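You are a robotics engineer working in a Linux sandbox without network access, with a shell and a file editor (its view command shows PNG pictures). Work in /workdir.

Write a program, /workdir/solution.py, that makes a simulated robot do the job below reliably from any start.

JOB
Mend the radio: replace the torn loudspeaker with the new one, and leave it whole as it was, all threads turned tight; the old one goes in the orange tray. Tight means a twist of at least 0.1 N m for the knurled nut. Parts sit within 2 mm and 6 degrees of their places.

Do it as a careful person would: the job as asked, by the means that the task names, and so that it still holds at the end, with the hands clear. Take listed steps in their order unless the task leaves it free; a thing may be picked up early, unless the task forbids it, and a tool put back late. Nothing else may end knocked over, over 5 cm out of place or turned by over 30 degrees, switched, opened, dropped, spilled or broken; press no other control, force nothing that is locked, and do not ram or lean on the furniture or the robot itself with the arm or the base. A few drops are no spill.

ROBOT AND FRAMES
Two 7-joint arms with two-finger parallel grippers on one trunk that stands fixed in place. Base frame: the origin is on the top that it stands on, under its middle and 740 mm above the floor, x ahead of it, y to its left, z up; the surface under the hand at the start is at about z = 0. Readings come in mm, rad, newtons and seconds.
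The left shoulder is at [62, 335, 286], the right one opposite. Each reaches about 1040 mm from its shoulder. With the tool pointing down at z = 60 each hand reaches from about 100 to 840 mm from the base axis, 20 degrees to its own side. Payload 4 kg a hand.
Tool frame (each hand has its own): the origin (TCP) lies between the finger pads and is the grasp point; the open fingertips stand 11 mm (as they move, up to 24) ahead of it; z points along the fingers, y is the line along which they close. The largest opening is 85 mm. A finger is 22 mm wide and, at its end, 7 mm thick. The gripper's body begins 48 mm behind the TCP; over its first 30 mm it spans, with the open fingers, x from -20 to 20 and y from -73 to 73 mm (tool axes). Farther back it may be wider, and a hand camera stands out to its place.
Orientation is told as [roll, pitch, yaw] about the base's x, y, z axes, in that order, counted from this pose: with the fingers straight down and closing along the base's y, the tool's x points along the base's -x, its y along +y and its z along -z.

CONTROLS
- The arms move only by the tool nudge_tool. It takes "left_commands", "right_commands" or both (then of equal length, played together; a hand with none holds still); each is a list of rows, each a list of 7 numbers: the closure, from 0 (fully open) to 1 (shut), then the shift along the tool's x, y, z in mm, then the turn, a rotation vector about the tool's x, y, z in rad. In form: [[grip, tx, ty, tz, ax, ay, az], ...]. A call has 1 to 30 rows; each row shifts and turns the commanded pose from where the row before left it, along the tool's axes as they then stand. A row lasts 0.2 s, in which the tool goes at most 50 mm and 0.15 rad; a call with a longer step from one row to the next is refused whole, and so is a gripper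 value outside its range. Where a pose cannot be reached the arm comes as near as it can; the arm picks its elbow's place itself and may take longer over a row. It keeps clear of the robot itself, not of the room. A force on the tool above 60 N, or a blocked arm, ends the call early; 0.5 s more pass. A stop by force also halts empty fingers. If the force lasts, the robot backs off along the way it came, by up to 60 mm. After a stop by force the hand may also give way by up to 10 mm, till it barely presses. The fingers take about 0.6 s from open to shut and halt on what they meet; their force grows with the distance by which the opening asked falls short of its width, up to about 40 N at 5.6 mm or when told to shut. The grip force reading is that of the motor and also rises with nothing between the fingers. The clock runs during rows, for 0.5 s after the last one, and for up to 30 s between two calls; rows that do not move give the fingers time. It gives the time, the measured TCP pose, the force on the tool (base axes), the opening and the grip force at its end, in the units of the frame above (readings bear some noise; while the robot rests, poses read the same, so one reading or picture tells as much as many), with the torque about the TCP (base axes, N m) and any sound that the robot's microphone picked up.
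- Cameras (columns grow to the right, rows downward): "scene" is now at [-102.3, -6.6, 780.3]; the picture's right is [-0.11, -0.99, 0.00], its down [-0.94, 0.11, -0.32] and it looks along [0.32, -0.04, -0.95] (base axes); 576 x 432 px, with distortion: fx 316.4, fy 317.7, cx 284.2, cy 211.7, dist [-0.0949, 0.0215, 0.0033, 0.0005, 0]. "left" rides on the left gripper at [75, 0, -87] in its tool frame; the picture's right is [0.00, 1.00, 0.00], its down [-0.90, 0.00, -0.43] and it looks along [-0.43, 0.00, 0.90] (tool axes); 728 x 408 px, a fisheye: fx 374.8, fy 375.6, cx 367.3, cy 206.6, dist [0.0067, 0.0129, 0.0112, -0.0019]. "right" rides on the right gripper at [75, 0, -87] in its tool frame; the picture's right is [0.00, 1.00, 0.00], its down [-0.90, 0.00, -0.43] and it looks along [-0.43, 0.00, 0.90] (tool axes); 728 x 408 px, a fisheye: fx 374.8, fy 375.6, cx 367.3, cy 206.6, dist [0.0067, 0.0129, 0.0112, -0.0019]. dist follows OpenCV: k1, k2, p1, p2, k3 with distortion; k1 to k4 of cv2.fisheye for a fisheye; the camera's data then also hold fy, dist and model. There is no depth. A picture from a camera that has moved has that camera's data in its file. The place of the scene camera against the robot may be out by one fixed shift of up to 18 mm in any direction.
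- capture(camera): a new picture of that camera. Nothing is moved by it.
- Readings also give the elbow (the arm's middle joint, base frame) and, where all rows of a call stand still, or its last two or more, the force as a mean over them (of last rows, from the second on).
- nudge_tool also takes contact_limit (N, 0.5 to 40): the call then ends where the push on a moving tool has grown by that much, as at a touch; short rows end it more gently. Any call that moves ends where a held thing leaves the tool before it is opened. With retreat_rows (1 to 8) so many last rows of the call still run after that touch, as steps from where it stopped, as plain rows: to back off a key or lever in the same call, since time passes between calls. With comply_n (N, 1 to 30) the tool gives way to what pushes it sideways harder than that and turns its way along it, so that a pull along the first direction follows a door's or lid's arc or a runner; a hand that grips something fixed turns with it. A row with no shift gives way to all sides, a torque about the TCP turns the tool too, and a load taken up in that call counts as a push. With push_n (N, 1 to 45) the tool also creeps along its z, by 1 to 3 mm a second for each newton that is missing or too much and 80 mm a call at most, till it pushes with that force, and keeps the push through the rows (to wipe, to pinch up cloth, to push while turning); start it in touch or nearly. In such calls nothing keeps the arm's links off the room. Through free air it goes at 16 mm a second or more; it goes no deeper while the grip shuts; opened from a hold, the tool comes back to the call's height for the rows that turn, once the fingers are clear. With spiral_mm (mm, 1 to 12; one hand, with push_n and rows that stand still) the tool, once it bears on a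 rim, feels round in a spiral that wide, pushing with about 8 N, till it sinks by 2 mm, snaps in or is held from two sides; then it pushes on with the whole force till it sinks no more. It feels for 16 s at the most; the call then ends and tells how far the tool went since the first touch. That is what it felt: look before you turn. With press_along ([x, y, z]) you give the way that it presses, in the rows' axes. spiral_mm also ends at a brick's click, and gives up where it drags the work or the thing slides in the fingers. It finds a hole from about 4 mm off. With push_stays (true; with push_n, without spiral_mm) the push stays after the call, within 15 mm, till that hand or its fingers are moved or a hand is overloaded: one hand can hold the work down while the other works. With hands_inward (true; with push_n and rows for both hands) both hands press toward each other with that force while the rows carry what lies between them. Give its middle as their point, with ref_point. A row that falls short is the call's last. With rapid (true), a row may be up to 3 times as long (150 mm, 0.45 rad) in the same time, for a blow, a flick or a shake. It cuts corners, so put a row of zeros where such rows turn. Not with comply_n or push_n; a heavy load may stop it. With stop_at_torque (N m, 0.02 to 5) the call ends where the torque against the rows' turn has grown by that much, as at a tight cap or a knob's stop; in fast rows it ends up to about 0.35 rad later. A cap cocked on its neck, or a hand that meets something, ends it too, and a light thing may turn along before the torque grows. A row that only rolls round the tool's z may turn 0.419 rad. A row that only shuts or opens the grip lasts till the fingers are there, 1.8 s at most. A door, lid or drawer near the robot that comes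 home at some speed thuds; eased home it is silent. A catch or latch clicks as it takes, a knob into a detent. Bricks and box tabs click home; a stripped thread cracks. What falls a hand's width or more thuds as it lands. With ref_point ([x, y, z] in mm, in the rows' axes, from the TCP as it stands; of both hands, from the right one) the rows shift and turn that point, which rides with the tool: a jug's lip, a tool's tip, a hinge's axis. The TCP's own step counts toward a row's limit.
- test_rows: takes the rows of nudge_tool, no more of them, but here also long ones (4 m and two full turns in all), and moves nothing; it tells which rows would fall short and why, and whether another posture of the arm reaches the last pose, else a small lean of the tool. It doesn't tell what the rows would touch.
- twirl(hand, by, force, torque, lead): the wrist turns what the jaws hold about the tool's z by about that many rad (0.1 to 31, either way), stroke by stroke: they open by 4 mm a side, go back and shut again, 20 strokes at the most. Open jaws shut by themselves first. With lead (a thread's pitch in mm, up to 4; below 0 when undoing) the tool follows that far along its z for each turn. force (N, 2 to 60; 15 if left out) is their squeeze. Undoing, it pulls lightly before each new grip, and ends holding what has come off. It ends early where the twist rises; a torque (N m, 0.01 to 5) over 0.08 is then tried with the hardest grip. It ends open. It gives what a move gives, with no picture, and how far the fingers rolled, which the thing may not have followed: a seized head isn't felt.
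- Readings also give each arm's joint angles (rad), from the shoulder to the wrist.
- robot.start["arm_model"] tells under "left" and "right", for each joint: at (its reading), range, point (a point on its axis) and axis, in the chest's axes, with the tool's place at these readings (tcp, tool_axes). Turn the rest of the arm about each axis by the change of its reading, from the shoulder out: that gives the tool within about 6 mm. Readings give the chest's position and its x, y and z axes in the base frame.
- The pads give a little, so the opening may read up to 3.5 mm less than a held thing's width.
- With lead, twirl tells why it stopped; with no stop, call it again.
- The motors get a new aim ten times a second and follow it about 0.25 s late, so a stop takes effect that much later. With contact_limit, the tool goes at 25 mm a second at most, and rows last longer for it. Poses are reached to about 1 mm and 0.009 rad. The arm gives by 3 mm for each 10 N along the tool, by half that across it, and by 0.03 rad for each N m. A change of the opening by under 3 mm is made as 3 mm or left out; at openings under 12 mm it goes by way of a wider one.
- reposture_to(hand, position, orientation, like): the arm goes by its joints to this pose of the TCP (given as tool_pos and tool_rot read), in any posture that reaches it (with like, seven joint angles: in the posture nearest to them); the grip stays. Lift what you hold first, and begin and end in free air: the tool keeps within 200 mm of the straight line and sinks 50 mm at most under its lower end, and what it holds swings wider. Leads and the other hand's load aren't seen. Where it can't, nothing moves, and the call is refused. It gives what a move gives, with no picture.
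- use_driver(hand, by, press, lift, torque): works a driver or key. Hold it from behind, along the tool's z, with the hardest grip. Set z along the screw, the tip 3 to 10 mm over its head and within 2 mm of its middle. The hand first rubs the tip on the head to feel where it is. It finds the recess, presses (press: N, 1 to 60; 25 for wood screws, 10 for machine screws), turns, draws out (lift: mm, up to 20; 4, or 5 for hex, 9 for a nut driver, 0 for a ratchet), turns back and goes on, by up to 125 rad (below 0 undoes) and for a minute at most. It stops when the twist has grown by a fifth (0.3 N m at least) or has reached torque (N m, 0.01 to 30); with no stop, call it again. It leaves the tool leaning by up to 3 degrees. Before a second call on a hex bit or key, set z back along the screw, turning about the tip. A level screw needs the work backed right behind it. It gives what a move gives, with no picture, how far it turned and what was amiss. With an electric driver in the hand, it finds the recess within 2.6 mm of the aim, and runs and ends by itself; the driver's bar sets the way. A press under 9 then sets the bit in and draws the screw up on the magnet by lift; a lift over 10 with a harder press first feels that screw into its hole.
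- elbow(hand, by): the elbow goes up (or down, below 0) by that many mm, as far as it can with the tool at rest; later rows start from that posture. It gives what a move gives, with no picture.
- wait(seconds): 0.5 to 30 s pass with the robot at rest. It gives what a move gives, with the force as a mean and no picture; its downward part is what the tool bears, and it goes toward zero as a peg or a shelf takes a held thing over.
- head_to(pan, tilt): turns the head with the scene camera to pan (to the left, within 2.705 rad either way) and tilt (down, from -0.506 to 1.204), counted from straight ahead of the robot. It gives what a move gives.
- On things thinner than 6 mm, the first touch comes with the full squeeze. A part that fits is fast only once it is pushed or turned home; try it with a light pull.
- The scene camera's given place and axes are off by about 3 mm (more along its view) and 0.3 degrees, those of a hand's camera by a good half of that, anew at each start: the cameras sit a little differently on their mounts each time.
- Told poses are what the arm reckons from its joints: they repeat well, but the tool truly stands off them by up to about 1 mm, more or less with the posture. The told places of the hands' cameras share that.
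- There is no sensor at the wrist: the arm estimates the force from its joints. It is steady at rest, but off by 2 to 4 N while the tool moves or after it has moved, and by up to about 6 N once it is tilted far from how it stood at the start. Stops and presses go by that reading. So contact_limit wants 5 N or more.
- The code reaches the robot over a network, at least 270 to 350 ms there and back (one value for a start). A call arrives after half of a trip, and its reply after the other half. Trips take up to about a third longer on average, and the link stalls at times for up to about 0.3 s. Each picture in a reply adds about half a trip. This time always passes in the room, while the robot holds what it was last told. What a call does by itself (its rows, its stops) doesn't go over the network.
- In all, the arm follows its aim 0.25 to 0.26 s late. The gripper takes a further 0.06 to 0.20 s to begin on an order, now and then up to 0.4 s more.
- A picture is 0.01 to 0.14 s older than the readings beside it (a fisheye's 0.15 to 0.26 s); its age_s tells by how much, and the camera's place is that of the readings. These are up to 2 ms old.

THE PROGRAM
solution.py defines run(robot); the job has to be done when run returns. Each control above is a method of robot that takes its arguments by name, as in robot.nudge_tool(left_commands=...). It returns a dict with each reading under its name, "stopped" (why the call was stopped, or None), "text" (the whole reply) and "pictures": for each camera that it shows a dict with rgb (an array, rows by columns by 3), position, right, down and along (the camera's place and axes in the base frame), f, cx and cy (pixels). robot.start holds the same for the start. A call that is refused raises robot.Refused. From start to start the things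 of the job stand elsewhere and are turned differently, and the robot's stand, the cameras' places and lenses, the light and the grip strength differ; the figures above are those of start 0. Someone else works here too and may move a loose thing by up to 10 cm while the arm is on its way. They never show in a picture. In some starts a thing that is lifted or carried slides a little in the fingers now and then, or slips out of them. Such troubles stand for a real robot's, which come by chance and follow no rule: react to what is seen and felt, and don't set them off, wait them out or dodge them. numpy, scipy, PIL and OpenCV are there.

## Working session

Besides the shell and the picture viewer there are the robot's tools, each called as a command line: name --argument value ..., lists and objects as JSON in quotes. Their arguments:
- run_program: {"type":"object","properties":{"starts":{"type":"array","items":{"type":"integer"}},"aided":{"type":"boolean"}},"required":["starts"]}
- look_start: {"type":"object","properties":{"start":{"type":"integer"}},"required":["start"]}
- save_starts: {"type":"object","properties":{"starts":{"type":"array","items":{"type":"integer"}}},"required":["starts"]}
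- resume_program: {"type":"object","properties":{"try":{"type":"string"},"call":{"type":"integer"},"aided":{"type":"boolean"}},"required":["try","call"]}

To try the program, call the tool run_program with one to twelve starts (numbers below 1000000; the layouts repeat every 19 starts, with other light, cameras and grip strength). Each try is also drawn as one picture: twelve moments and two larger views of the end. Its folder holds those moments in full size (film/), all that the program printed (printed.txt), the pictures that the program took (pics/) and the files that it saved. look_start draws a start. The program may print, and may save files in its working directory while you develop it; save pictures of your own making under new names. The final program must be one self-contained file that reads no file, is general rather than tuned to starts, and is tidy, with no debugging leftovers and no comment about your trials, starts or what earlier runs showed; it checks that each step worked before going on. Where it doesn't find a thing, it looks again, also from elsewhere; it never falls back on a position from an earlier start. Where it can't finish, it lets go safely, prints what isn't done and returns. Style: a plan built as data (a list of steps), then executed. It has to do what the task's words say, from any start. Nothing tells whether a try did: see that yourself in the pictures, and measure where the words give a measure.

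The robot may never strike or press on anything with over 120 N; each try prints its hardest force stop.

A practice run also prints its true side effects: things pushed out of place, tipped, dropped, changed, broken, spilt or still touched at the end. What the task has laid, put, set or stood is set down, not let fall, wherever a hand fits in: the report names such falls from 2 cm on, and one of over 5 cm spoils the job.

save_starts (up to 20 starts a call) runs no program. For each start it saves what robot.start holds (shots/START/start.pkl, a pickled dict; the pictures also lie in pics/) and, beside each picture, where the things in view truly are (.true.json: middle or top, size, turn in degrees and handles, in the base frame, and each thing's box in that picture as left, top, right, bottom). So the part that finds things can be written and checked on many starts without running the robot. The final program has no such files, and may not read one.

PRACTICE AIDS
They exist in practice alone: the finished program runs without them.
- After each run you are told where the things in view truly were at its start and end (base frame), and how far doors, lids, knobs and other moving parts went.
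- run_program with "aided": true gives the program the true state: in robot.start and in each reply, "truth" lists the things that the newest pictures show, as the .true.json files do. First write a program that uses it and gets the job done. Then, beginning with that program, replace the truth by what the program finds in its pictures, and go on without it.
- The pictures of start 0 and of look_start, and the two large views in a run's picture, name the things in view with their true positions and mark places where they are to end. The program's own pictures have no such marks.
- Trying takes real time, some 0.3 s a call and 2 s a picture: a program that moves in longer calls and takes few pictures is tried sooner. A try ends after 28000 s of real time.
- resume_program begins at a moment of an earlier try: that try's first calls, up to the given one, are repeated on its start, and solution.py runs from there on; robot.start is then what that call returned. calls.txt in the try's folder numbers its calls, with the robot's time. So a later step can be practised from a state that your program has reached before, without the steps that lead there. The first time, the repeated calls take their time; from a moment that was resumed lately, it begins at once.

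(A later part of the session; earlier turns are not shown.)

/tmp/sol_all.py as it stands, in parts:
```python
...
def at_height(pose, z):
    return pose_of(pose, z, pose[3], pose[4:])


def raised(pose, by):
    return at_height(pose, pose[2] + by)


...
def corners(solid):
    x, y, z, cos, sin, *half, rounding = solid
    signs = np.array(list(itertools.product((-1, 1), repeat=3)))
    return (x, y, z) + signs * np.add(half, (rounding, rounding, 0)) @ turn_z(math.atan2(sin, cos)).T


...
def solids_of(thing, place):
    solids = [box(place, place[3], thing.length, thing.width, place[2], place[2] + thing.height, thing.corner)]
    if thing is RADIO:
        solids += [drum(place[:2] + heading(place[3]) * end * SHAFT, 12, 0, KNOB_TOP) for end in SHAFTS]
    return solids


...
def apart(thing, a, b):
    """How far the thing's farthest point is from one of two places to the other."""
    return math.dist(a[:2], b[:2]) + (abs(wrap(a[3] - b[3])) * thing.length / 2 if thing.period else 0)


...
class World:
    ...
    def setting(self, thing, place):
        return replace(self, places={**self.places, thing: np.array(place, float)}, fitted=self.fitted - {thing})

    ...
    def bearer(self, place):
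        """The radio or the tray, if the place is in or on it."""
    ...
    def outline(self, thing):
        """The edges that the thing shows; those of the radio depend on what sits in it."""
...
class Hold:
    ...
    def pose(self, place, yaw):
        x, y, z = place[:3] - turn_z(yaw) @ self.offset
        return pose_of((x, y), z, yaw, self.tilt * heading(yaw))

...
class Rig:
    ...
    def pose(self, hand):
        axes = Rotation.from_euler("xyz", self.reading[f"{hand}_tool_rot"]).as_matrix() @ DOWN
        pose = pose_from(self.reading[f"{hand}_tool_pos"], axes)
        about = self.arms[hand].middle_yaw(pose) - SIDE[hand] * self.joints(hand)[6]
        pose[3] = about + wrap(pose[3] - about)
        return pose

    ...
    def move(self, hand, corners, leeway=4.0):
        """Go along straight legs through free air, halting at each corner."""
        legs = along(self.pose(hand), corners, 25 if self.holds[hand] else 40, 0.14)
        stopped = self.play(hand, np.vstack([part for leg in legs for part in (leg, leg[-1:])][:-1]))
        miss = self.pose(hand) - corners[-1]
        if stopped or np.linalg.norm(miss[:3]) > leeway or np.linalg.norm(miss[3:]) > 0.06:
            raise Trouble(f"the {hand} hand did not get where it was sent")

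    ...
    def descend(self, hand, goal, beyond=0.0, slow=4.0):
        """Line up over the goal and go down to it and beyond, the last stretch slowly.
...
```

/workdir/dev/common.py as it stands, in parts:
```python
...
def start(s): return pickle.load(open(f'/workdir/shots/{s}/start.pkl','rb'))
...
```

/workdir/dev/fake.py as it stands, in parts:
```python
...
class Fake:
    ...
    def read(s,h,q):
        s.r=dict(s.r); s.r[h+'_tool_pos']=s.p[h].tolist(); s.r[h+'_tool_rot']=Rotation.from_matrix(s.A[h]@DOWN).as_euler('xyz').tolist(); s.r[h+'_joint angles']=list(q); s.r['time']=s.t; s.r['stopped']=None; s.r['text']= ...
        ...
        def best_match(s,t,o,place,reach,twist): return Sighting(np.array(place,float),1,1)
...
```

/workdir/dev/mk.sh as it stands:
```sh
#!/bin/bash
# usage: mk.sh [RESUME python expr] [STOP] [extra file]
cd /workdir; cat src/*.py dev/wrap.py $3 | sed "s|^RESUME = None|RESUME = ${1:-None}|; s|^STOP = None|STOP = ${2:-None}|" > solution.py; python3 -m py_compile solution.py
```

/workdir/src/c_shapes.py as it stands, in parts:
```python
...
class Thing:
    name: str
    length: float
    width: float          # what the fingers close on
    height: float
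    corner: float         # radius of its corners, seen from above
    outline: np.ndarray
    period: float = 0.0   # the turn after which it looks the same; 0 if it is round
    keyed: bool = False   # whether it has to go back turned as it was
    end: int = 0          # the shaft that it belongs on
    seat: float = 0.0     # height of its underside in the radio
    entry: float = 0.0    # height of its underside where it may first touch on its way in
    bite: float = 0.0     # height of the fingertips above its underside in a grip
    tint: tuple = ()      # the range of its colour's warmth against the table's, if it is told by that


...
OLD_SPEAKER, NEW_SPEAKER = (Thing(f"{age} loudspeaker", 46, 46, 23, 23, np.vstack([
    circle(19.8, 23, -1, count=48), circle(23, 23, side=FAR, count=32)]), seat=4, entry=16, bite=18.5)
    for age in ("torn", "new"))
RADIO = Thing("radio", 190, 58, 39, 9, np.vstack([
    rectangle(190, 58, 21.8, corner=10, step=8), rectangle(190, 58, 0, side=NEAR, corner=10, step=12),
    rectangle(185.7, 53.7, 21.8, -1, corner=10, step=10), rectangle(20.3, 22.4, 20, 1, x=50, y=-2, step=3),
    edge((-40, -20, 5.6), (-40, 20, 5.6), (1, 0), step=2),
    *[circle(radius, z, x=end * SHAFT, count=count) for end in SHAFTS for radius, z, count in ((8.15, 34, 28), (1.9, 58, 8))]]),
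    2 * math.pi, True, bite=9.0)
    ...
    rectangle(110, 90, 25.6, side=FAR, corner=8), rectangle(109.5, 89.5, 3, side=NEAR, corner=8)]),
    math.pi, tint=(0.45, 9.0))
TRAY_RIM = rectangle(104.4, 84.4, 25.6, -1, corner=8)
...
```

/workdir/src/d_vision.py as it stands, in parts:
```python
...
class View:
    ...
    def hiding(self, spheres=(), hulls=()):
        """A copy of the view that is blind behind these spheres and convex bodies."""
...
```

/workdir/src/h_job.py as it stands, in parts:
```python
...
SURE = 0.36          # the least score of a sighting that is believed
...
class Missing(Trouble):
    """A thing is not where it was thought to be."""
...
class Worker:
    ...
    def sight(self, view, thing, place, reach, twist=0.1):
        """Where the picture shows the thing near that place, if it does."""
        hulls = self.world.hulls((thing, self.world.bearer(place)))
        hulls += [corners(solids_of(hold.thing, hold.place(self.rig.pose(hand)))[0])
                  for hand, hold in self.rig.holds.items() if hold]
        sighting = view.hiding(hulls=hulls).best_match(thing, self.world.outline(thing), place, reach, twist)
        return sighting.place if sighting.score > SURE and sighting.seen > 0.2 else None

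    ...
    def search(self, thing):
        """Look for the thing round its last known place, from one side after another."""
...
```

```bash
cd /workdir && cat src/h_job.py
```

```text
# ---------------------------------------------------------------- moving and looking

SURE = 0.36          # the least score of a sighting that is believed
SWING_HEIGHTS = (240.0, 170.0, 320.0, 400.0)
TABLE_MIDDLE = np.array([130.0, 0.0, 0.0, 0.0])


class Missing(Trouble):
    """A thing is not where it was thought to be."""

    def __init__(self, thing):
        super().__init__(f"the {thing.name} is not to be seen where it was")
        self.thing = thing


class Worker:
    """Moves the hands among the things, and keeps track of where these are."""

    def __init__(self, robot):
        self.rig = Rig(robot)
        self.planner = Planner(self.rig.arms)
        self.world = World({}, frozenset([PANEL, RING, OLD_SPEAKER, *KNOBS.values(), *NUTS.values()]))

    def travel(self, hand, goal, opening=None, then=()):
        if opening is not None:
            self.rig.openings[hand] = opening
        space = Space(self.world, self.rig.stance(OTHER[hand]))
        way = route(self.rig.stance(hand), goal, space, then, 0.6 * JOINT_ROOM)
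        if not way:
            raise Trouble(f"the {hand} hand finds no free way")
        self.rig.move(hand, way[0])

    def retire(self, hand):
        """Bring the hand up into free air, and from there by the joints to its rest."""
        rig, rest = self.rig, self.planner.rests[hand]
        if np.abs(rig.pose(hand) - rest.pose).max() < 3 and np.abs(rig.joints(hand) - rest.joints).max() < 0.4:
            return
        rig.openings[hand] = REST_OPENING
        stance, space = rig.stance(hand), Space(self.world, rig.stance(OTHER[hand]))
        inward = rest.pose - (30, 40 * SIDE[hand], 0, 0, 0, 0) - stance.pose
        for turned, z, share in itertools.product((0.0, 0.5, 1.0), SWING_HEIGHTS, (0.0, 0.25, 0.6, 1.0)):
            x, y, _, yaw = (stance.pose + inward * (share, share, 0, turned, 0, 0))[:4]
            way = route(stance, pose_of((x, y), max(stance.pose[2] + 5, z), yaw), space, (), 0.6 * JOINT_ROOM)
            if way and space.lets_swing(way[1], rest):
                rig.move(hand, way[0])
                return rig.reposture(hand, rest)
        raise Trouble(f"the {hand} hand finds no way to its rest")

    def alone(self, hand, goal, opening=None, then=()):
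        """Go to the goal with the other hand out of the way."""
        self.retire(OTHER[hand])
        try:
            self.travel(hand, goal, opening, then)
        except Trouble:
            if self.rig.holds[hand]:
                raise
            self.retire(hand)
            self.travel(hand, goal, opening, then)

    def sight(self, view, thing, place, reach, twist=0.1):
        """Where the picture shows the thing near that place, if it does."""
        hulls = self.world.hulls((thing, self.world.bearer(place)))
        hulls += [corners(solids_of(hold.thing, hold.place(self.rig.pose(hand)))[0])
                  for hand, hold in self.rig.holds.items() if hold]
        sighting = view.hiding(hulls=hulls).best_match(thing, self.world.outline(thing), place, reach, twist)
        return sighting.place if sighting.score > SURE and sighting.seen > 0.2 else None

    def see(self, view, thing):
        """Correct the thing's place from the picture; tells by how much."""
        thing = RADIO if thing in self.world.fitted else thing
        before = self.world.place(thing)
        for reach, twist in ((9.0, 0.1), (30.0, 0.3), (120.0, math.pi)):
            place = self.sight(view, thing, before, reach, twist)
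            if place is not None:
                self.world = self.world.setting(thing, place)
                return apart(thing, before, place)
        raise Missing(thing)

    def search(self, thing):
        """Look for the thing round its last known place, from one side after another."""
        for hand, pose in self.planner.viewpoints(self.world, self.world.place(thing)[:2]):
            try:
                self.alone(hand, pose, LOOK_OPENING)
                return self.see(self.rig.view(hand), thing)
            except Trouble:
                continue
        raise Missing(thing)

    def table_span(self, view, leaflet):
        """From which x to which the table reaches: from its open edge to the leaflet."""
        grid = np.stack(np.meshgrid(np.arange(-200, 600, 5.0), np.arange(-250, 250, 5.0), [0.0], indexing="ij"), -1)[:, :, 0]
        clear = view.sample(view.clear, grid, cv2.INTER_NEAREST) > 0
        table = clear & (view.sample(view.tinted(-0.12, 0.06).rgb, grid)[..., 0] > 150)
        xs = grid[table.sum(1) > np.maximum(0.3 * clear.sum(1), 8), 0, 0]
        if not len(xs):
            raise Trouble("the table is not to be seen")
        return (xs.min() + 6, leaflet[0] + 40) if leaflet[0] > 0 else (leaflet[0] - 40, xs.max() - 6)

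    def survey(self, things):
        """Find these things with the scene camera, turning the head for those that don't show."""
        for hand in HANDS:
            self.retire(hand)
        wanted = list(things)
        for pan in (0.0, 0.5, -0.5):
            self.rig.turn_head(pan)
            view = self.rig.view("scene")
            if LEAFLET not in self.world.places:
                leaflet = max((view.best_match(LEAFLET, LEAFLET.outline, np.array([x, 0, 0, yaw]), 220, 0.52)
                               for x, yaw in ((330, -math.pi / 2), (-150, math.pi / 2))),
                              key=lambda sighting: sighting.score * sighting.seen)
                if leaflet.score < 0.2:
                    continue
                self.world = replace(self.world.setting(LEAFLET, leaflet.place), span=self.table_span(view, leaflet.place))
            for thing in list(wanted):
                others = view.hiding(hulls=self.world.hulls(wanted))
                sighting = others.best_match(thing, self.world.outline(thing), TABLE_MIDDLE, 340, math.pi)
                if sighting.score > (0.35 if thing.tint else 0.5) and sighting.seen > 0.4:
                    self.world = self.world.setting(thing, sighting.place)
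                    wanted.remove(thing)
            if not wanted:
                return
        raise Trouble(f"the {wanted[0].name} is nowhere to be seen")

    # ------------------------------------------------------------ handling

    def grasp(self, hand, hold, yaw, place):
        """Go down round the thing at that place and shut the fingers on it."""
        rig, thing = self.rig, hold.thing
        low = hold.pose(place, yaw)
        flush = place[2] + thing.bite < 0
        if (rig.descend(hand, low, 3.0 * flush) or 0) > (4.5 if flush else 2.0):
            raise Trouble(f"the fingers met something on their way round the {thing.name}")
        if flush:
            rig.openings[hand] = 0.0
            rig.push(hand, 4.0)
        rig.jaws(hand, 0.0)
        if abs(rig.width(hand) - thing.width) > 1.5:
            raise Trouble(f"the fingers missed the {thing.name}")
        offset = in_frame_of(rig.pose(hand), place) * (1, 0, 1)
        return replace(hold, offset=offset, turn=hold.turn if thing.period else rig.pose(hand)[3] - place[3])

    def lift(self, hand, hold, z):
        """Raise the gripped thing, which has to come freely."""
        slow = hold.thing.entry - hold.place(self.rig.pose(hand))[2] if hold.thing in self.world.fitted else 0.0
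        before, low = self.world, self.rig.pose(hand)
        self.rig.holds[hand], self.world = hold, self.world.lifting(hold.thing)
        if not self.rig.draw_up(hand, z, max(slow, 4.0)):
            self.rig.holds[hand], self.world = None, before
            self.rig.move(hand, [low])
            raise Trouble(f"the {hold.thing.name} does not come free")

    def fetch(self, thing, plan):
        """Take the thing as plan() says, which is asked again if the thing has moved; gives the site for leaving it."""
        for _ in range(4):
            carry = plan()
            if not carry:
                raise Trouble(f"no hand can carry the {thing.name} from where it is")
            pick, drop = carry
            self.alone(pick.hand, pick.high, thing.width + GAPE, [pick.low])
            if self.see(self.rig.view(pick.hand), thing) < 7:
                place, yaw = self.world.place(thing), pick.low[3]
                yaw += wrap(place[3] + pick.hold.turn - yaw) if thing.period else 0
                self.lift(pick.hand, self.grasp(pick.hand, pick.hold, yaw, place), pick.lifted[2])
                return drop
        raise Trouble(f"the {thing.name} does not stay in one place")

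    def fetch_for(self, thing, target, hands=HANDS):
        """Take the thing so that it can go to target(), by way of the table if need be; gives the hand."""
        holds = holds_for(thing)
        if not self.planner.carry_to(self.world, holds, target(), hands):
            drop = self.fetch(thing, lambda: self.planner.relay(self.world, holds, target()))
            self.stow(drop.hand, drop.low)
        return self.fetch(thing, lambda: self.planner.carry_to(self.world, holds, target(), hands)).hand

    def bring(self, hand, sites):
        """Carry the held thing to the best of these sites."""
        site = self.planner.delivery(self.world, self.rig.stance(hand), sites, spare=0.0)
        if site:
            self.travel(hand, site.lifted, then=[site.low])
        return site

    def bring_over(self, hand, place):
        hold = self.rig.holds[hand]
        site = self.bring(hand, self.planner.drops(self.world, hand, hold, place, spare=0.0))
        if not site:
            raise Trouble(f"the {hand} hand cannot bring the {hold.thing.name} to its place")
        return site

    def set_down(self, hand, place):
        """Lower the held thing till it stands, let go and rise."""
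        rig, hold = self.rig, self.rig.holds[hand]
        low = hold.pose(place, rig.pose(hand)[3])
        touch = rig.descend(hand, low, 6.0)
        if touch is None or touch > 10:
            raise Trouble(f"the {hold.thing.name} finds no footing")
        stood = hold.place(rig.pose(hand))
        stood[2] = place[2]
        rig.let_go(hand)
        self.world = self.world.setting(hold.thing, stood)
        rig.rise(hand, low[2] + hover_rise(self.world, place))

    def stow(self, hand, near):
        """Set the held thing aside on the table."""
        hold = self.rig.holds[hand]
        for sites in itertools.islice(self.planner.spots(self.world, hand, hold, near), 8):
            site = self.bring(hand, sites)
            if site:
                return self.set_down(hand, hold.place(site.low))
        raise Trouble(f"there is no room for the {hold.thing.name}")

    def back_out(self, hand):
        """Lift the hand straight out from among the things."""
        rig = self.rig
        if not rig.holds[hand] and rig.openings[hand] == 0 and rig.width(hand) > 4:
            rig.let_go(hand)
        stance = rig.stance(hand)
        poses = np.array([raised(stance.pose, up) for up in np.arange(0, 200, 5.0)])
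        spheres = carried(stance.body, poses)
        lowest = (spheres[..., 2] - spheres[..., 3]).min(1)
        free = (gap_to_boxes(spheres, self.world.solids()) > 6) & (lowest > 30)
        if not free[0] and not (rig.holds[hand] and rig.holds[hand].thing is RADIO):
            rig.rise(hand, poses[free.argmax() if free.any() else -1, 2])


# ---------------------------------------------------------------- the steps of the job

NUT_OPENING = 28.0
NUT_TURNS = (THREAD_TOP - PANEL_TOP) / THREAD_PITCH
LOOSE_THINGS = (TRAY, RADIO, NEW_SPEAKER)


def roll(grip, angle):
    """Rows that turn the tool about its own axis; a positive angle tightens."""
    count = math.ceil(abs(angle) / 0.41)
    return [[grip, 0, 0, 0, 0, 0, angle / count]] * count


class Mender(Worker):
    """Each step may be begun again after a mishap, and goes on from what is already done."""

    def __init__(self, robot):
        super().__init__(robot)
        self.home = None
        self.turns = dict.fromkeys(NUTS.values(), 0.0)   # by how many turns each nut has been undone

    def clear_arms(self):
        for hand in HANDS:
            if self.rig.pose(hand)[2] < 370:
                self.rig.rise(hand, 380.0)
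        for hand in sorted(HANDS, key=lambda hand: -SIDE[hand] * self.rig.pose(hand)[1]):
            self.retire(hand)

    def find_things(self):
        """Survey the table, and correct the scene camera's place by a closer look at the radio."""
        self.survey(LOOSE_THINGS)
        rough = self.world.places[RADIO]
        if self.search(RADIO) > 30:
            raise Trouble("the radio has moved since the survey")
        self.home = self.world.places[RADIO]
        shift = (self.home - rough) * (1, 1, 0, 0)
        self.rig.shifts["scene"] += shift[:3]
        places = {thing: place + shift for thing, place in self.world.places.items()}
        self.world = replace(self.world, places={**places, RADIO: self.home}, span=tuple(self.world.span + shift[0]))

    def move_radio(self, place):
        hand = self.fetch(RADIO, lambda: self.planner.carry_to(self.world, holds_for(RADIO), place)).hand
        self.bring_over(hand, place)
        self.set_down(hand, place)
        self.see(self.rig.view(hand), RADIO)

    def make_room(self):
        """Have the radio where both hands can work on it, and book spots for its large parts."""
        self.world = self.world.unbooked()
        bench = self.planner.bench(self.world)
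        if bench is None:
            raise Trouble("there is no place where both hands can work on the radio")
        if bench is not self.world.places[RADIO]:
            self.move_radio(bench)
        planned = self.planner.layout(self.world.setting(RADIO, bench))
        self.world = (planned or self.world).setting(RADIO, self.world.places[RADIO])

    def calibrate(self, hand):
        """Find how the hand's camera is off its given place, from how the radio seems to move as the hand turns."""
        points = [self.world.seat(part) for part in (PANEL, *NUTS.values())]
        poses = max((self.planner.lookouts(self.world, hand, point, 108.0) for point in points),
                    key=lambda poses: min(len(poses), 7))
        if len(poses) < 4:
            raise Trouble(f"the {hand} hand cannot turn over the radio")
        spread = min((len(poses) - 1) // 2, 3)
        outline, shots = self.world.outline(RADIO), []
        self.rig.shifts[hand] = np.zeros(3)
        poses = poses[(len(poses) - 1) // 2 - spread::spread][:3]
        for pose in sorted(poses, key=lambda pose: -SIDE[hand] * pose[3]):
            self.alone(hand, pose, LOOK_OPENING)
            view = self.rig.view(hand)
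            self.see(view, RADIO)
            shots.append((view, axes_of(self.rig.pose(hand)), view.fit(outline, self.world.places[RADIO], rises=True).place))
        z = np.mean([place[2] for _, _, place in shots])
        seen = np.array([view.fit(outline, (*place[:2], z, place[3])).place for view, _, place in shots])
        effect = np.vstack([np.c_[np.eye(2), -axes[:2, :2]] for _, axes, _ in shots])
        solution = np.linalg.lstsq(effect, seen[:, :2].ravel(), rcond=None)[0]
        if np.abs(effect @ solution - seen[:, :2].ravel()).max() > 1.5:
            raise Trouble("the views of the radio do not agree")
        self.rig.shifts[hand] = np.array([*solution[2:], z])
        self.world = self.world.setting(RADIO, (*solution[:2], 0.0, seen[:, 3].mean()))

    def ready_speaker(self):
        """Bring the new loudspeaker to where a hand can take it straight into the radio."""
        holds, seat = holds_for(NEW_SPEAKER), self.world.seat(NEW_SPEAKER)
        if not self.planner.carry_to(self.world, holds, seat):
            drop = self.fetch(NEW_SPEAKER, lambda: self.planner.relay(self.world, holds, seat))
            self.stow(drop.hand, drop.low)

    def station(self, end):
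        station = next(self.planner.stations(self.world, end), None)
        if not station:
            raise Trouble(f"the hands cannot both come to the {SHAFTS[end]} shaft")
        return station

    def man(self, part, share):
        """Bring one hand over the part's shaft, that far through its sweep, and hold the radio down with the other."""
        rig, hold = self.rig, Hold.meant(part)
        for _ in range(4):
            station, seat = self.station(part.end), self.world.seat(part)
            low = hold.pose(seat, np.interp(share, (0, 1), station.yaws))
            self.alone(station.hand, raised(low, hover_rise(self.world, seat)), part.width + GAPE,
                       [low, *(hold.pose(seat, yaw) for yaw in station.yaws)])
            if self.see(rig.view(station.hand), RADIO) < 3:
                break
        else:
            raise Trouble("the radio does not stay in one place")
        holder = OTHER[station.hand]
        self.travel(holder, raised(station.press, PRESS_RISE), 0.0, [station.press])
        touch = rig.descend(holder, station.press, 6.0)
        if touch is None or touch > 3.5:
            raise Trouble("the holding hand did not find the panel")
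        rig.play(holder, [raised(rig.pose(holder), -4)])
        return station.hand, low[3], station.yaws[1] - station.yaws[0]

    def stop_holding(self, hand):
        self.rig.rise(hand, self.rig.pose(hand)[2] + PRESS_RISE + 4)
        self.retire(hand)

    def pull_off(self, knob):
        if knob in self.world.fitted:
            hand, yaw, _ = self.man(knob, 0.5)
            seat, z = self.world.seat(knob), self.rig.pose(hand)[2]
            self.lift(hand, self.grasp(hand, Hold.meant(knob), yaw, seat), z)
            self.stop_holding(OTHER[hand])
            self.stow(hand, seat)

    def go_round(self, hand, nut, yaw, z):
        """Put the open fingers round the nut that stands at height z, right about its shaft."""
        low = Hold.meant(nut).pose(np.r_[self.world.seat(nut)[:2], z, 0.0], yaw)
        self.rig.openings[hand] = NUT_OPENING
        if (self.rig.descend(hand, low) or 0) > 2:
            raise Trouble(f"the fingers met something on their way round the {nut.name}")
        self.rig.move(hand, [low])

    def stroke(self, hand, nut, angle, press=0.0):
        """Grip the nut, turn it, let go and turn back."""
        ajar = closure(NUT_OPENING)
        down, up = ([[grip, 0, 0, way * press, 0, 0, 0]] * bool(press) for grip, way in ((1, 1), (ajar, -1)))
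        before = self.rig.pose(hand)
        stopped = self.rig.send(hand, [[1, 0, 0, 0, 0, 0, 0], *down, *roll(1, angle),
                                       [ajar, 0, 0, 0, 0, 0, 0], *up, *roll(ajar, -angle)])
        if stopped or abs(self.rig.pose(hand)[3] - before[3]) > 0.1:
            raise Trouble(f"the hand was stopped while turning the {nut.name}")
        self.turns[nut] -= angle / (2 * math.pi)

    def unscrew(self, nut):
        if nut in self.world.fitted:
            hand, yaw, sweep = self.man(nut, 0.0)
            seat, z = self.world.seat(nut), self.rig.pose(hand)[2]
            self.go_round(hand, nut, yaw, PANEL_TOP)
            self.turns[nut] = min(self.turns[nut], NUT_TURNS - 1)
            while self.turns[nut] < NUT_TURNS + 1.2:
                self.stroke(hand, nut, -sweep)
            self.rig.rise(hand, self.rig.pose(hand)[2] + THREAD_TOP - PANEL_TOP + 1)
            self.lift(hand, self.grasp(hand, Hold.meant(nut), yaw, np.r_[seat[:2], THREAD_TOP, seat[3]]), z)
            self.stop_holding(OTHER[hand])
            self.stow(hand, seat)

    def take_out(self, part):
        if part in self.world.fitted:
            drop = self.fetch(part, lambda: self.planner.carry_aside(self.world, holds_for(part)))
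            self.stow(drop.hand, drop.low)

    def tray_floor(self):
        return self.world.places[TRAY] + (0, 0, TRAY_FLOOR, 0)

    def discard(self, speaker):
        hand = self.fetch_for(speaker, self.tray_floor)
        for _ in range(3):
            self.bring_over(hand, self.tray_floor())
            if self.see(self.rig.view(hand), TRAY) < 12:
                return self.set_down(hand, self.tray_floor())
        raise Trouble("the tray does not stay in one place")

    def check_hold(self, hand, view):
        """Measure how the thing sits in the hand."""
        hold, pose = self.rig.holds[hand], self.rig.pose(hand)
        thing, meant = hold.thing, hold.place(pose)
        sighting = view.best_match(thing, thing.outline, meant, 6.0, 0.05)
        if sighting.score < SURE or apart(thing, meant, sighting.place) > 2.5:
            raise Trouble(f"the {thing.name} has shifted in the fingers")
        self.rig.holds[hand] = hold.seen(sighting.place, pose)

    def put_in(self, part):
        """Set the part into its seat; a nut goes as far as its thread."""
        if part in self.world.fitted:
            return
        rig = self.rig

        def seat():
            place = self.world.seat(part)
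            return np.r_[place[:2], THREAD_TOP, place[3]] if part in NUTS.values() else place

        hands = HANDS
        if part is PANEL:
            carry = self.planner.carry_to(self.world, holds_for(part), seat())
            if carry:
                self.alone(carry[1].hand, carry[1].high, part.width + GAPE)
                self.see(rig.view(carry[1].hand), RADIO)
                hands = [carry[1].hand]
        hand = self.fetch_for(part, seat, hands)
        for _ in range(3):
            site = self.bring_over(hand, seat())
            view = rig.view(hand)
            self.check_hold(hand, view)
            if part is not PANEL and self.see(view, RADIO) > 7:
                continue
            if self.insert(hand, seat()):
                rig.let_go(hand)
                self.world = self.world.fitting(part)
                rig.rise(hand, site.high[2])
                return
            rig.rise(hand, site.high[2])
        raise Trouble(f"the {part.name} does not go into its seat")

    def insert(self, hand, seat):
        """Lower the held part into its seat; tells whether it went home."""
        rig, hold = self.rig, self.rig.holds[hand]
        part, start = hold.thing, rig.pose(hand)
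        low = hold.pose(seat, start[3] + (wrap(seat[3] + hold.turn - start[3]) if part.keyed else 0))
        depth = part.entry - seat[2] + 3
        rig.move(hand, [at_height(low, start[2]), raised(low, depth)])
        touch = rig.descend(hand, low, 4.0, depth)
        if touch is None:
            return False
        if part in KNOBS.values() and touch < 3.5:
            for force in (20.0, 30.0):
                rig.push(hand, force, 6)
                if rig.heard("snap"):
                    return True
            return False
        return touch < 2.0

    def slips(self, hand, nut, angle):
        """One stroke in which the fingers' width tells whether they ride over the corners of a tight nut."""
        rig, widths, ajar = self.rig, [], closure(NUT_OPENING)
        for rows in ([[1, 0, 0, 0, 0, 0, 0], *roll(1, angle - 0.6)], *[roll(1, 0.2)] * 3):
            rig.send(hand, rows)
            widths.append(rig.width(hand))
        rig.send(hand, [[ajar, 0, 0, 0, 0, 0, 0], *roll(ajar, -angle)])
        if min(widths) < nut.width - 3:
            raise Trouble(f"the fingers have lost the {nut.name}")
        return max(widths) - min(widths) > 1.0

    def tighten(self, nut):
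        rig = self.rig
        hand, yaw, sweep = self.man(nut, 1.0)
        z = rig.pose(hand)[2]
        self.go_round(hand, nut, yaw, PANEL_TOP)
        self.turns[nut] = min(self.turns[nut], NUT_TURNS)
        while self.turns[nut] > 0:
            self.stroke(hand, nut, sweep, 0.8 if self.turns[nut] > NUT_TURNS - 2 else 0.0)
        slipped = 0
        for _ in range(16):
            slipped = slipped + 1 if self.slips(hand, nut, math.pi / 2) else 0
            if slipped == 2:
                break
        top = Hold.meant(nut).pose(self.world.seat(nut), yaw) + (0, 0, nut.height - nut.bite, 0, 0, 0)
        rig.rise(hand, top[2] + 9)
        rig.jaws(hand, 12.0)
        touch = rig.descend(hand, top, 4.0, 9.0)
        down = touch is not None and touch < 2
        rig.rise(hand, z)
        self.stop_holding(OTHER[hand])
        if slipped < 2 or not down:
            self.turns[nut] = 0.0 if down else 3.0
            raise Trouble(f"the {nut.name} is not tight on the panel")

    def restore_radio(self):
        """Put the radio back where it stood, or as near to that as it can be set down."""
        here = self.world.places[RADIO]
        away = (here - self.home) * (1, 1, 0, 0) / max(math.dist(here[:2], self.home[:2]), 30.0)
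        if apart(RADIO, here, self.home) > 15:
            places = [self.home + away * short for short in (0, 10, 20, 30)]
            self.move_radio(next((place for place in places
                                  if self.planner.carry_to(self.world, holds_for(RADIO), place)), self.home))

    def finish(self):
        for hand in HANDS:
            self.retire(hand)

    def recover(self, trouble):
        """Come out of a mishap to a known state: hands empty and at rest, and all things found."""
        if isinstance(trouble, Slipped):
            self.world = self.world.setting(trouble.thing, trouble.place * (1, 1, 0, 1))
        self.let_go_safely()
        if self.home is not None:
            if isinstance(trouble, (Slipped, Missing)):
                self.search(trouble.thing)

    def let_go_safely(self):
        for hand in HANDS:
            self.back_out(hand)
        for hand in sorted(HANDS, key=lambda hand: bool(self.rig.holds[hand])):
            if self.rig.holds[hand]:
                self.stow(hand, self.rig.pose(hand))
            self.retire(hand)


# ---------------------------------------------------------------- the plan

PLAN = [
    ("move the arms out of the way", Mender.clear_arms),
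    ("find the radio, the tray and the new loudspeaker", Mender.find_things),
    ("set the radio where both hands can work on it", Mender.make_room),
    *[(f"true up the {hand} hand's camera", Mender.calibrate, hand) for hand in HANDS],
    ("bring the new loudspeaker within reach", Mender.ready_speaker),
    *[(f"pull off the {knob.name}", Mender.pull_off, knob) for knob in KNOBS.values()],
    *[(f"unscrew the {nut.name}", Mender.unscrew, nut) for nut in NUTS.values()],
    ("lift off the front panel", Mender.take_out, PANEL),
    ("lift out the clamp ring with the grille", Mender.take_out, RING),
    ("lay the torn loudspeaker in the tray", Mender.discard, OLD_SPEAKER),
    ("seat the new loudspeaker", Mender.put_in, NEW_SPEAKER),
    ("put back the clamp ring with the grille", Mender.put_in, RING),
    ("put back the front panel", Mender.put_in, PANEL),
    *[step for nut in NUTS.values() for step in ((f"set the {nut.name} on its shaft", Mender.put_in, nut),
                                                 (f"turn the {nut.name} tight", Mender.tighten, nut))],
    *[(f"press on the {knob.name}", Mender.put_in, knob) for knob in KNOBS.values()],
    ("put the radio back in its place", Mender.restore_radio),
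    ("take the hands clear", Mender.finish),
]
ATTEMPTS = 4


def carry_out(mender, robot, words, action, *things):
    trouble = None
    for _ in range(ATTEMPTS):
        try:
            if trouble:
                mender.recover(trouble)
            action(mender, *things)
            return True
        except (Trouble, robot.Refused) as error:
            print(f"While trying to {words}: {error}.")
            trouble = error
    return False


def run(robot):
    mender = Mender(robot)
    for number, step in enumerate(PLAN):
        if not carry_out(mender, robot, *step):
            carry_out(mender, robot, "let go safely", Mender.let_go_safely)
            print("Not done: " + "; ".join(words for words, *_ in PLAN[number:]) + ".")
            return
    print("The radio is mended, and the torn loudspeaker is in the tray.")
```

```bash
cd /workdir && python3 - <<'E'
import re
p='src/h_job.py'; s=open(p).read()
old=s[s.index("    def sight(self, view, thing, place, reach, twist=0.1):"):s.index("    def search(self, thing):")]
new='''    def sight(self, view, thing, place):
        """Where the picture shows the thing, if it does; a faint match counts only right at the expected place."""
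        hulls = self.world.hulls((thing, self.world.bearer(place)))
        hulls += [corners(solids_of(hold.thing, hold.place(self.rig.pose(hand)))[0])
                  for hand, hold in self.rig.holds.items() if hold]
        view, faint = view.hiding(hulls=hulls), None
        for reach, twist, in_view in ((9.0, 0.1, 0.2), (30.0, 0.3, 0.35), (120.0, math.pi, 0.5)):
            sighting = view.best_match(thing, self.world.outline(thing), place, reach, twist)
            if sighting.score > thing.sure and sighting.seen > in_view:
                return sighting.place
            if sighting.score > FAINT and sighting.seen > in_view and apart(thing, place, sighting.place) < 3:
                faint = sighting.place
        return faint

    def see(self, view, thing):
        """Correct the thing's place from the picture; tells by how much."""
        thing = RADIO if thing in self.world.fitted else thing
        before = self.world.place(thing)
        place = self.sight(view, thing, before)
        if place is None:
            raise Missing(thing)
        self.world = self.world.setting(thing, place)
        return apart(thing, before, place)

'''
s=s.replace(old,new)
s=s.replace("SURE = 0.36          # the least score of a sighting that is believed","FAINT = 0.36         # the least score of a sighting that bears out what is expected")
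s=s.replace("sighting.score < SURE or apart(thing, meant, sighting.place) > 2.5","sighting.score < FAINT or apart(thing, meant, sighting.place) > 5")
s=s.replace('''        rig.move(hand, [at_height(low, start[2]), raised(low, depth)])
        touch = rig.descend(hand, low, 4.0, depth)
''','''        rig.move(hand, [at_height(low, start[2])])
        if rig.descend(hand, raised(low, depth)) is not None:
            return False
        touch = rig.descend(hand, low, 4.0, depth)
''')
open(p,'w').write(s)
p='src/c_shapes.py'; s=open(p).read()
s=s.replace('''    tint: tuple = ()      # the range''','''    sure: float = 0.55    # the least score of a sighting that is believed wherever it lies
    tint: tuple = ()      # the range''')
s=s.replace("seat=4, entry=16, bite=18.5)","seat=4, entry=16, bite=18.5, sure=0.42)")
s=s.replace("math.pi, tint=(0.45, 9.0))","math.pi, sure=0.42, tint=(0.45, 9.0))")
open(p,'w').write(s)
E
dev/mk.sh && cat dev/fake.py dev/sh.py dev/ev.py
```

```text
"""A crude stand-in for the robot, to try the planning on many layouts."""
from common import *
import lib
class Refused(Exception): pass
class Fake:
    Refused=Refused
    def __init__(s,seed,W):
        s.start=dict(start(seed)); s.arms=arms_of(s.start); s.W=W; s.t=0; s.r=dict(s.start); s.r['text']=''; s.calls=0; s.pics=0; s.m=None; s.worst={}
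        s.p={h:np.array(s.r[h+'_tool_pos'],float) for h in HANDS}; s.A={h:Rotation.from_euler('xyz',s.r[h+'_tool_rot']).as_matrix()@DOWN for h in HANDS}
        s.tight=0
    def read(s,h,q):
        s.r=dict(s.r); s.r[h+'_tool_pos']=s.p[h].tolist(); s.r[h+'_tool_rot']=Rotation.from_matrix(s.A[h]@DOWN).as_euler('xyz').tolist(); s.r[h+'_joint angles']=list(q); s.r['time']=s.t; s.r['stopped']=None; s.r['text']=''
    def gripped(s,h):
        m=s.m
        if m.rig.holds[h]: return m.rig.holds[h].thing
        if RADIO not in m.world.places: return None
        tip=s.p[h]+s.A[h][:,2]*22; best=None
        for t in [*m.world.unbooked().places,*m.world.fitted]:
            if t in (LEAFLET,TRAY) or (t in m.world.fitted and ((t is RING and PANEL in m.world.fitted) or (t in (OLD_SPEAKER,NEW_SPEAKER) and RING in m.world.fitted))): continue
            pl=m.world.place(t); d=math.dist(pl[:2],tip[:2]); dz=abs(tip[2]-pl[2]-t.bite-(3 if t.end else 0))
            if d<(80 if t is RADIO else 5) and dz<6.5 and (best is None or dz<best[0]): best=(dz,t)
    def nudge_tool(s,left_commands=None,right_commands=None,contact_limit=None,push_n=None):
        h='left' if left_commands else 'right'; rows=left_commands or right_commands; assert 1<=len(rows)<=30
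        q=np.array(s.r[h+'_joint angles']); s.calls+=1; s.t+=0.9; stopped=None; m=s.m; w=s.r[h+'_grip_width']
        for g,*v in rows:
            v=np.array(v); roll=not np.any(v[:5]); assert np.linalg.norm(v[:3])<=50 and np.linalg.norm(v[3:])<=(0.419 if roll else 0.15),v
            s.p[h]=s.p[h]+s.A[h]@v[:3]; s.A[h]=s.A[h]@Rotation.from_rotvec(v[3:]).as_matrix(); s.t+=0.2 if np.any(v) or len(rows)>1 and g<1 else 0.5
            pose=pose_from(s.p[h],s.A[h]); f=s.arms[h].follow(q,[pose,pose],-9); assert f,'unreachable'
            q=f[0][-1]; s.worst['room']=min(s.worst.get('room',9),s.arms[h].room(q).min())
            t=s.gripped(h) if g==1 else None; w=t.width if t else 85*(1-g)
            if t and t in NUTS.values() and m.turns[t]<=0 and len(rows)==1 and np.any(v): s.tight+=1; w+=(s.tight%2)*1.4-0.7
            if contact_limit and v[2]>0.3:
                hold=m.rig.holds[h]; z=None
                if hold:
                    pl=hold.place(pose); pl1=pl+(0,0,9,0); b=m.world.bearer(pl1) ; z=pl[2]-(0 if b is None else 4 if b is TRAY else 42 if hold.thing in NUTS.values() else hold.thing.seat)
                else:
                    sp=carried(finger_spheres(w),pose[None])[0]; low=(sp[:,2]-sp[:,3]).min(); z=low-(36 if w<1 else 44 if w<13 else 0)
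                if z<0: s.p[h][2]-=z; stopped='touch'; break
        s.read(h,q); s.r[h+'_grip_width']=w; s.r['stopped']=stopped
        if push_n and push_n>15: s.r['text']='heard: snap'
        return s.r
    def reposture_to(s,hand,position,orientation,like):
        s.p[hand]=np.array(position); s.A[hand]=Rotation.from_euler('xyz',orientation).as_matrix()@DOWN; s.t+=2; s.read(hand,like); s.worst['rep']=s.worst.get('rep',0)+1; return s.r
    def head_to(s,pan,tilt): return s.r
def fake_run(seed,W,verbose=False):
    R=Fake(seed,W); rng=np.random.default_rng(seed)
    class V:
        def fit(s,o,place,turns=True,rises=False): return Sighting(np.array(place,float),1,1)
        def best_match(s,t,o,place,reach,twist): return Sighting(np.array(place,float),1,1)
    class M(Mender):
        def sight(s,view,thing,place,reach,twist=0.1): return place+np.r_[rng.normal(0,0.3,2),0,rng.normal(0,0.003)*bool(thing.period)]
        def survey(s,things):
            for h in HANDS: s.retire(h)
            if RADIO not in s.world.places: s.world=W
    m=M(R); R.m=m
    def view(c): R.pics+=1; R.t+=0.5; return V()
    m.rig.view=view; t0=time.process_time(); notes=[]
    for words,action,*things in PLAN:
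        t1=time.process_time(); ts=R.t
        ok=carry_out(m,R,words,action,*things)
        if verbose: print(f'   {words}: sim {R.t-ts:.0f} cpu {time.process_time()-t1:.1f}',[m.world.places[t][:2].round() for t in things if t in m.world.places])
        if not ok: break
    return f'{"ok " if ok else "FAIL "+words} sim {R.t:.0f} calls {R.calls} pics {R.pics} cpu {time.process_time()-t0:.0f} {({k:round(float(v),2) for k,v in R.worst.items()})}'
if __name__=='__main__':
    for s in map(int,[a for a in sys.argv[1:] if a!='-v']): print(s,fake_run(s,true_world(s),'-v' in sys.argv),flush=True)
from common import *
THINGS = {t.name: t for t in [*KNOBS.values(), *NUTS.values(), PANEL, RING, OLD_SPEAKER, NEW_SPEAKER, RADIO, TRAY, LEAFLET]}
TN={'radio':'radio case','front panel':'radio front panel','clamp ring with the grille':'clamp ring','torn loudspeaker':'torn loudspeaker','new loudspeaker':'new loudspeaker','orange tray':'orange tray','leaflet':'leaflet',
    'volume knob':'radio knob','tuning knob':'radio knob','volume nut':'knurled nut','tuning nut':'knurled nut'}
def rundir(run): return '/workdir/runs/'+run.replace('_','_start')
def matches(run):
    f=open(rundir(run)+'/matches.pkl','rb'); out=[]
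    while True:
        try: out.append(pickle.load(f))
        except EOFError: return out
def load(run,n):
    d=pickle.load(open(rundir(run)+'/v%03d.pkl'%n,'rb')); p=dict(d['pic']); p['rgb']=cv2.imdecode(p['rgb'],1); return p,d['truth']
def view_of(run,m):
    p,tr=load(run,m[0]); v=View(p,m[6]-np.array(p['position'])); v.clear=cv2.imdecode(m[7],0); return v,tr
def true_place(tr,name,near):
    ts=[t for t in tr if t['name']==TN[name]]
    if not ts: return None
    t=min(ts,key=lambda t:math.dist(t['centre'][:2],near[:2])); return np.array([*t['centre'][:2],t['foot_top_z'][0],math.radians(t['yaw'])])
def draw(v,items,k=2,mask=True,gain=None):
    im=v.rgb.copy(); im*=gain or 230/np.percentile(im,99)
    if mask: im[v.clear==0]*=0.6
    im=cv2.resize(np.clip(im,0,255).astype(np.uint8),None,fx=k,fy=k,interpolation=cv2.INTER_CUBIC)
    for pts,c in items:
        for u in v.project(pts[:,:3]): cv2.circle(im,tuple(np.round(((u+0.5)*k-0.5)*8).astype(int).tolist()),9,c,-1,cv2.LINE_AA,3)
    return im[:,:,::-1]
if __name__=='__main__':
    run=sys.argv[1]; ims=[]
    for a in sys.argv[2:]:
        if '_' in a: run=a; continue
        ms=[m for m in matches(run) if m[0]==int(a)]; seen=set(); items=[]
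        for m in ms:
            if m[1] in seen: continue
            seen.add(m[1]); v,tr=view_of(run,m); items.append((placed(m[2],m[8]),(0,255,0)))
        ims.append(draw(v,items,2 if len(sys.argv)<5 else 1))
    if len(ims)>2:
        ims+=[ims[0]*0]*(len(ims)%2); ims=[np.hstack(ims[i:i+2]) for i in range(0,len(ims),2)]
    cv2.imwrite('/tmp/o.png',np.vstack(ims))
"""re-run logged close-up matches with the present models: error and score at the truth, best false score"""
from sh import *
import collections
def fitted_from(tr):
    f=set(); case=[t for t in tr if t['name']=='radio case']
    for t in tr:
        z=t['foot_top_z'][0]
        if not case or t['name']=='radio case': continue
        c=case[0]; pl=np.array([*c['centre'][:2],0,math.radians(c['yaw'])]); a=in_frame_of(pl,np.array(t['centre']))
        if abs(a[1])>4 or abs(a[0])>75: continue
        e=1 if a[0]>0 else -1
        if t['name']=='radio front panel' and z<25: f.add(PANEL)
        if t['name']=='radio knob' and z<51: f.add(KNOBS[e])
        if t['name']=='knurled nut' and z<38: f.add(NUTS[e])
        if 'loudspeaker' in t['name'] and z<7: f.add(OLD_SPEAKER)
        if t['name']=='clamp ring' and z<30: f|={RING,OLD_SPEAKER}
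    return frozenset(f)
def cases(runs):
    for run in runs:
        done=set()
        for m in matches(run):
            if (m[0],m[1]) in done or m[4]>150: continue
            done.add((m[0],m[1])); v,tr=view_of(run,m); pl=true_place(tr,m[1],m[3])
            if pl is None or any(t['tilt']>3 for t in tr if t['name']==TN[m[1]]): continue
            th=THINGS[m[1]]; f=fitted_from(tr); pl[2]=m[3][2]
            if m[1]=='radio' and pl[2]!=0: continue
            kind=m[1].replace('volume ','').replace('tuning ','')[:12]+(' held' if pl[2]>45 else '')+(('+panel' if PANEL in f else ' open') if th is RADIO else '')
            yield run,m,v,tr,th,World({},f).outline(th),pl,kind
if __name__=='__main__':
    rng=np.random.default_rng(0); res=collections.defaultdict(list); names=[a for a in sys.argv[1:] if '_' not in a]
    for run,m,v,tr,th,o,pl,kind in cases([a for a in sys.argv[1:] if '_' in a]):
        if names and not any(n in kind for n in names): continue
        r=v.best_match(th,o,pl+np.r_[rng.uniform(-3,3,2),0,rng.uniform(-.03,.03)],9,0.1); d=r.place-pl; fw=(pl-np.r_[v.origin,0])[:2]; fw/=np.linalg.norm(fw)
        false=[]
        for k in range(3):
            a=pl[3]+rng.choice([0,np.pi]) if th.period else rng.uniform(0,7)
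            q=v.best_match(th,o,pl+np.r_[heading(a)*rng.uniform(14,70),0,rng.choice([0,np.pi])*(th.period>4)],9,0.1)
            if math.dist(q.place[:2],pl[:2])>4 and q.seen>0.2: false.append(q.score)
        res[kind].append((r.score,r.seen,d[:2]@fw,d[0]*fw[1]-d[1]*fw[0],math.degrees(wrap(d[3],th.period or 1e-9)),max(false,default=0),f'{run}:{m[0]}'))
    for k,r in res.items():
        a=np.array([x[:6] for x in r]); print(f'{k:20s} n{len(a):3d} score min {a[:,0].min():.2f} med {np.median(a[:,0]):.2f} seen min {a[:,1].min():.2f} far {a[:,2].mean():+.1f}±{a[:,2].std():.1f} side ±{a[:,3].std():.1f} max {np.hypot(a[:,2],a[:,3]).max():.1f} yaw ±{a[:,4].std():.1f} false max {a[:,5].max():.2f}',
          'low',[(x[6],round(x[0],2),round(x[1],2)) for x in sorted(r)[:2]],'bad',[(x[6],round(x[0],2),round(float(x[2]),1)) for x in r if math.hypot(x[2],x[3])>2.8])
```

run_program --starts '[0,1,7,15]' --aided true

```text
start 0: the program ran to its end; ended at 1194 s after 408 calls; force stops 0; side effects: none; picture: runs/027_start0/film.png
truly, at the start (base frame, mm): radio case middle [195.0, -25.0, 29.0], turned -87.0 degrees; new loudspeaker middle [163.0, 142.0, 12.0], turned -171.0 degrees; speaker grille middle [195.0, -25.0, 34.0], turned -87.0 degrees; radio front panel middle [195.0, -25.0, 29.0], turned -87.0 degrees; knurled nut middle [191.0, 45.0, 40.0], turned -87.0 degrees; radio knob middle [191.0, 45.0, 56.0], turned -87.0 degrees; knurled nut middle [198.0, -95.0, 40.0], turned -87.0 degrees; radio knob middle [198.0, -95.0, 56.0], turned -87.0 degrees; orange tray top [80.0, -190.0, 4.0], turned -90.0 degrees; leaflet middle [351.0, 28.0, 133.0], turned -87.0 degrees; orange tray middle [80.0, -190.0, 13.0], turned -90.0 degrees
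truly, at the end (base frame, mm): radio case middle [201.0, -27.0, 29.0], turned -93.0 degrees; speaker grille middle [201.0, -27.0, 34.0], turned -93.0 degrees; radio front panel middle [201.0, -27.0, 29.0], turned -93.0 degrees; knurled nut middle [204.0, 43.0, 40.0], turned -20.0 degrees; radio knob middle [204.0, 43.0, 56.0], turned -92.0 degrees; knurled nut middle [198.0, -97.0, 40.0], turned 166.0 degrees; radio knob middle [198.0, -97.0, 56.0], turned -93.0 degrees; torn loudspeaker middle [81.0, -191.0, 16.0], turned 135.0 degrees; orange tray top [80.0, -190.0, 4.0], turned -90.0 degrees; leaflet middle [351.0, 28.0, 133.0], turned -87.0 degrees
While trying to set the volume nut on its shaft: the radio is not to be seen where it was.
all done, t 1193.4 calls 408

start 1: the program ran to its end; ended at 95 s after 30 calls; force stops 0; side effects: none; picture: runs/027_start1/film.png
truly, at the start (base frame, mm): radio case middle [103.0, 25.0, 29.0], turned -85.0 degrees; new loudspeaker middle [106.0, 203.0, 12.0], turned -56.0 degrees; speaker grille middle [103.0, 25.0, 34.0], turned -85.0 degrees; radio front panel middle [103.0, 25.0, 29.0], turned -85.0 degrees; knurled nut middle [97.0, 95.0, 40.0], turned -85.0 degrees; radio knob middle [97.0, 95.0, 56.0], turned -85.0 degrees; knurled nut middle [109.0, -45.0, 40.0], turned -85.0 degrees; radio knob middle [109.0, -45.0, 56.0], turned -85.0 degrees; orange tray top [148.0, -211.0, 4.0], turned 174.0 degrees; leaflet middle [363.0, 12.0, 133.0], turned -80.0 degrees; orange tray middle [148.0, -211.0, 13.0], turned 174.0 degrees
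truly, at the end (base frame, mm): radio case middle [103.0, 25.0, 29.0], turned -85.0 degrees; new loudspeaker middle [106.0, 203.0, 12.0], turned -56.0 degrees; speaker grille middle [103.0, 25.0, 34.0], turned -85.0 degrees; radio front panel middle [103.0, 25.0, 29.0], turned -85.0 degrees; knurled nut middle [97.0, 95.0, 40.0], turned -85.0 degrees; radio knob middle [97.0, 95.0, 56.0], turned -85.0 degrees; knurled nut middle [109.0, -45.0, 40.0], turned -85.0 degrees; radio knob middle [109.0, -45.0, 56.0], turned -85.0 degrees; orange tray top [148.0, -211.0, 4.0], turned 174.0 degrees; leaflet middle [363.0, 12.0, 133.0], turned -80.0 degrees; orange tray middle [148.0, -211.0, 13.0], turned 174.0 degrees
While trying to set the radio where both hands can work on it: the radio is not to be seen where it was.
While trying to set the radio where both hands can work on it: the radio is not to be seen where it was.
While trying to set the radio where both hands can work on it: the radio is not to be seen where it was.
While trying to set the radio where both hands can work on it: the radio is not to be seen where it was.
FAILED at 2 set the radio where both hands can work on it call 30

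start 7: the program ran to its end; ended at 1220 s after 422 calls; force stops 0; side effects: none; picture: runs/027_start7/film.png
truly, at the start (base frame, mm): radio case middle [107.0, -19.0, 29.0], turned 81.0 degrees; new loudspeaker middle [-2.0, -156.0, 12.0], turned 120.0 degrees; speaker grille middle [107.0, -19.0, 34.0], turned 81.0 degrees; radio front panel middle [107.0, -19.0, 29.0], turned 81.0 degrees; knurled nut middle [96.0, -88.0, 40.0], turned 81.0 degrees; radio knob middle [96.0, -88.0, 56.0], turned 81.0 degrees; knurled nut middle [119.0, 50.0, 40.0], turned 81.0 degrees; radio knob middle [119.0, 50.0, 56.0], turned 81.0 degrees; orange tray top [0.0, 166.0, 4.0], turned 81.0 degrees
truly, at the end (base frame, mm): radio case middle [109.0, -21.0, 29.0], turned 81.0 degrees; speaker grille middle [109.0, -21.0, 34.0], turned 81.0 degrees; radio front panel middle [109.0, -21.0, 29.0], turned 81.0 degrees; knurled nut middle [98.0, -90.0, 40.0], turned -31.0 degrees; radio knob middle [98.0, -90.0, 56.0], turned 80.0 degrees; knurled nut middle [120.0, 48.0, 40.0], turned 33.0 degrees; radio knob middle [120.0, 48.0, 56.0], turned 81.0 degrees; torn loudspeaker middle [0.0, 166.0, 16.0], turned 95.0 degrees; orange tray top [0.0, 166.0, 4.0], turned 81.0 degrees
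While trying to set the volume nut on its shaft: the radio is not to be seen where it was.
all done, t 1219.4 calls 422

start 15: the program ran to its end; ended at 939 s after 319 calls; force stops 0; side effects: none; picture: runs/027_start15/film.png
truly, at the start (base frame, mm): radio case middle [43.0, 162.0, 29.0], turned -84.0 degrees; new loudspeaker middle [195.0, 171.0, 12.0], turned 59.0 degrees; speaker grille middle [43.0, 162.0, 34.0], turned -84.0 degrees; radio front panel middle [43.0, 162.0, 29.0], turned -84.0 degrees; knurled nut middle [35.0, 232.0, 40.0], turned -84.0 degrees; radio knob middle [35.0, 232.0, 56.0], turned -84.0 degrees; knurled nut middle [51.0, 93.0, 40.0], turned -84.0 degrees; radio knob middle [51.0, 93.0, 56.0], turned -84.0 degrees; orange tray top [183.0, 58.0, 4.0], turned -6.0 degrees; leaflet middle [406.0, -8.0, 133.0], turned -89.0 degrees; orange tray middle [183.0, 58.0, 13.0], turned -6.0 degrees
truly, at the end (base frame, mm): radio case middle [264.0, -93.0, 29.0], turned -92.0 degrees; speaker grille middle [264.0, -94.0, 34.0], turned -92.0 degrees; radio front panel middle [265.0, -93.0, 29.0], turned -92.0 degrees; knurled nut middle [266.0, -23.0, 40.0], turned -66.0 degrees; radio knob middle [283.0, 61.0, 8.0], turned -105.0 degrees; knurled nut middle [91.0, -6.0, 4.0], turned 68.0 degrees; radio knob middle [328.0, -299.0, 8.0], turned -75.0 degrees; torn loudspeaker middle [183.0, 58.0, 16.0], turned -96.0 degrees; orange tray top [183.0, 58.0, 4.0], turned -5.0 degrees
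While trying to set the tuning nut on its shaft: the tuning nut is not to be seen where it was.
While trying to set the tuning nut on its shaft: no hand can carry the tuning nut from where it is.
While trying to set the tuning nut on its shaft: no hand can carry the tuning nut from where it is.
While trying to set the tuning nut on its shaft: no hand can carry the tuning nut from where it is.
FAILED at 18 set the tuning nut on its shaft call 319
```

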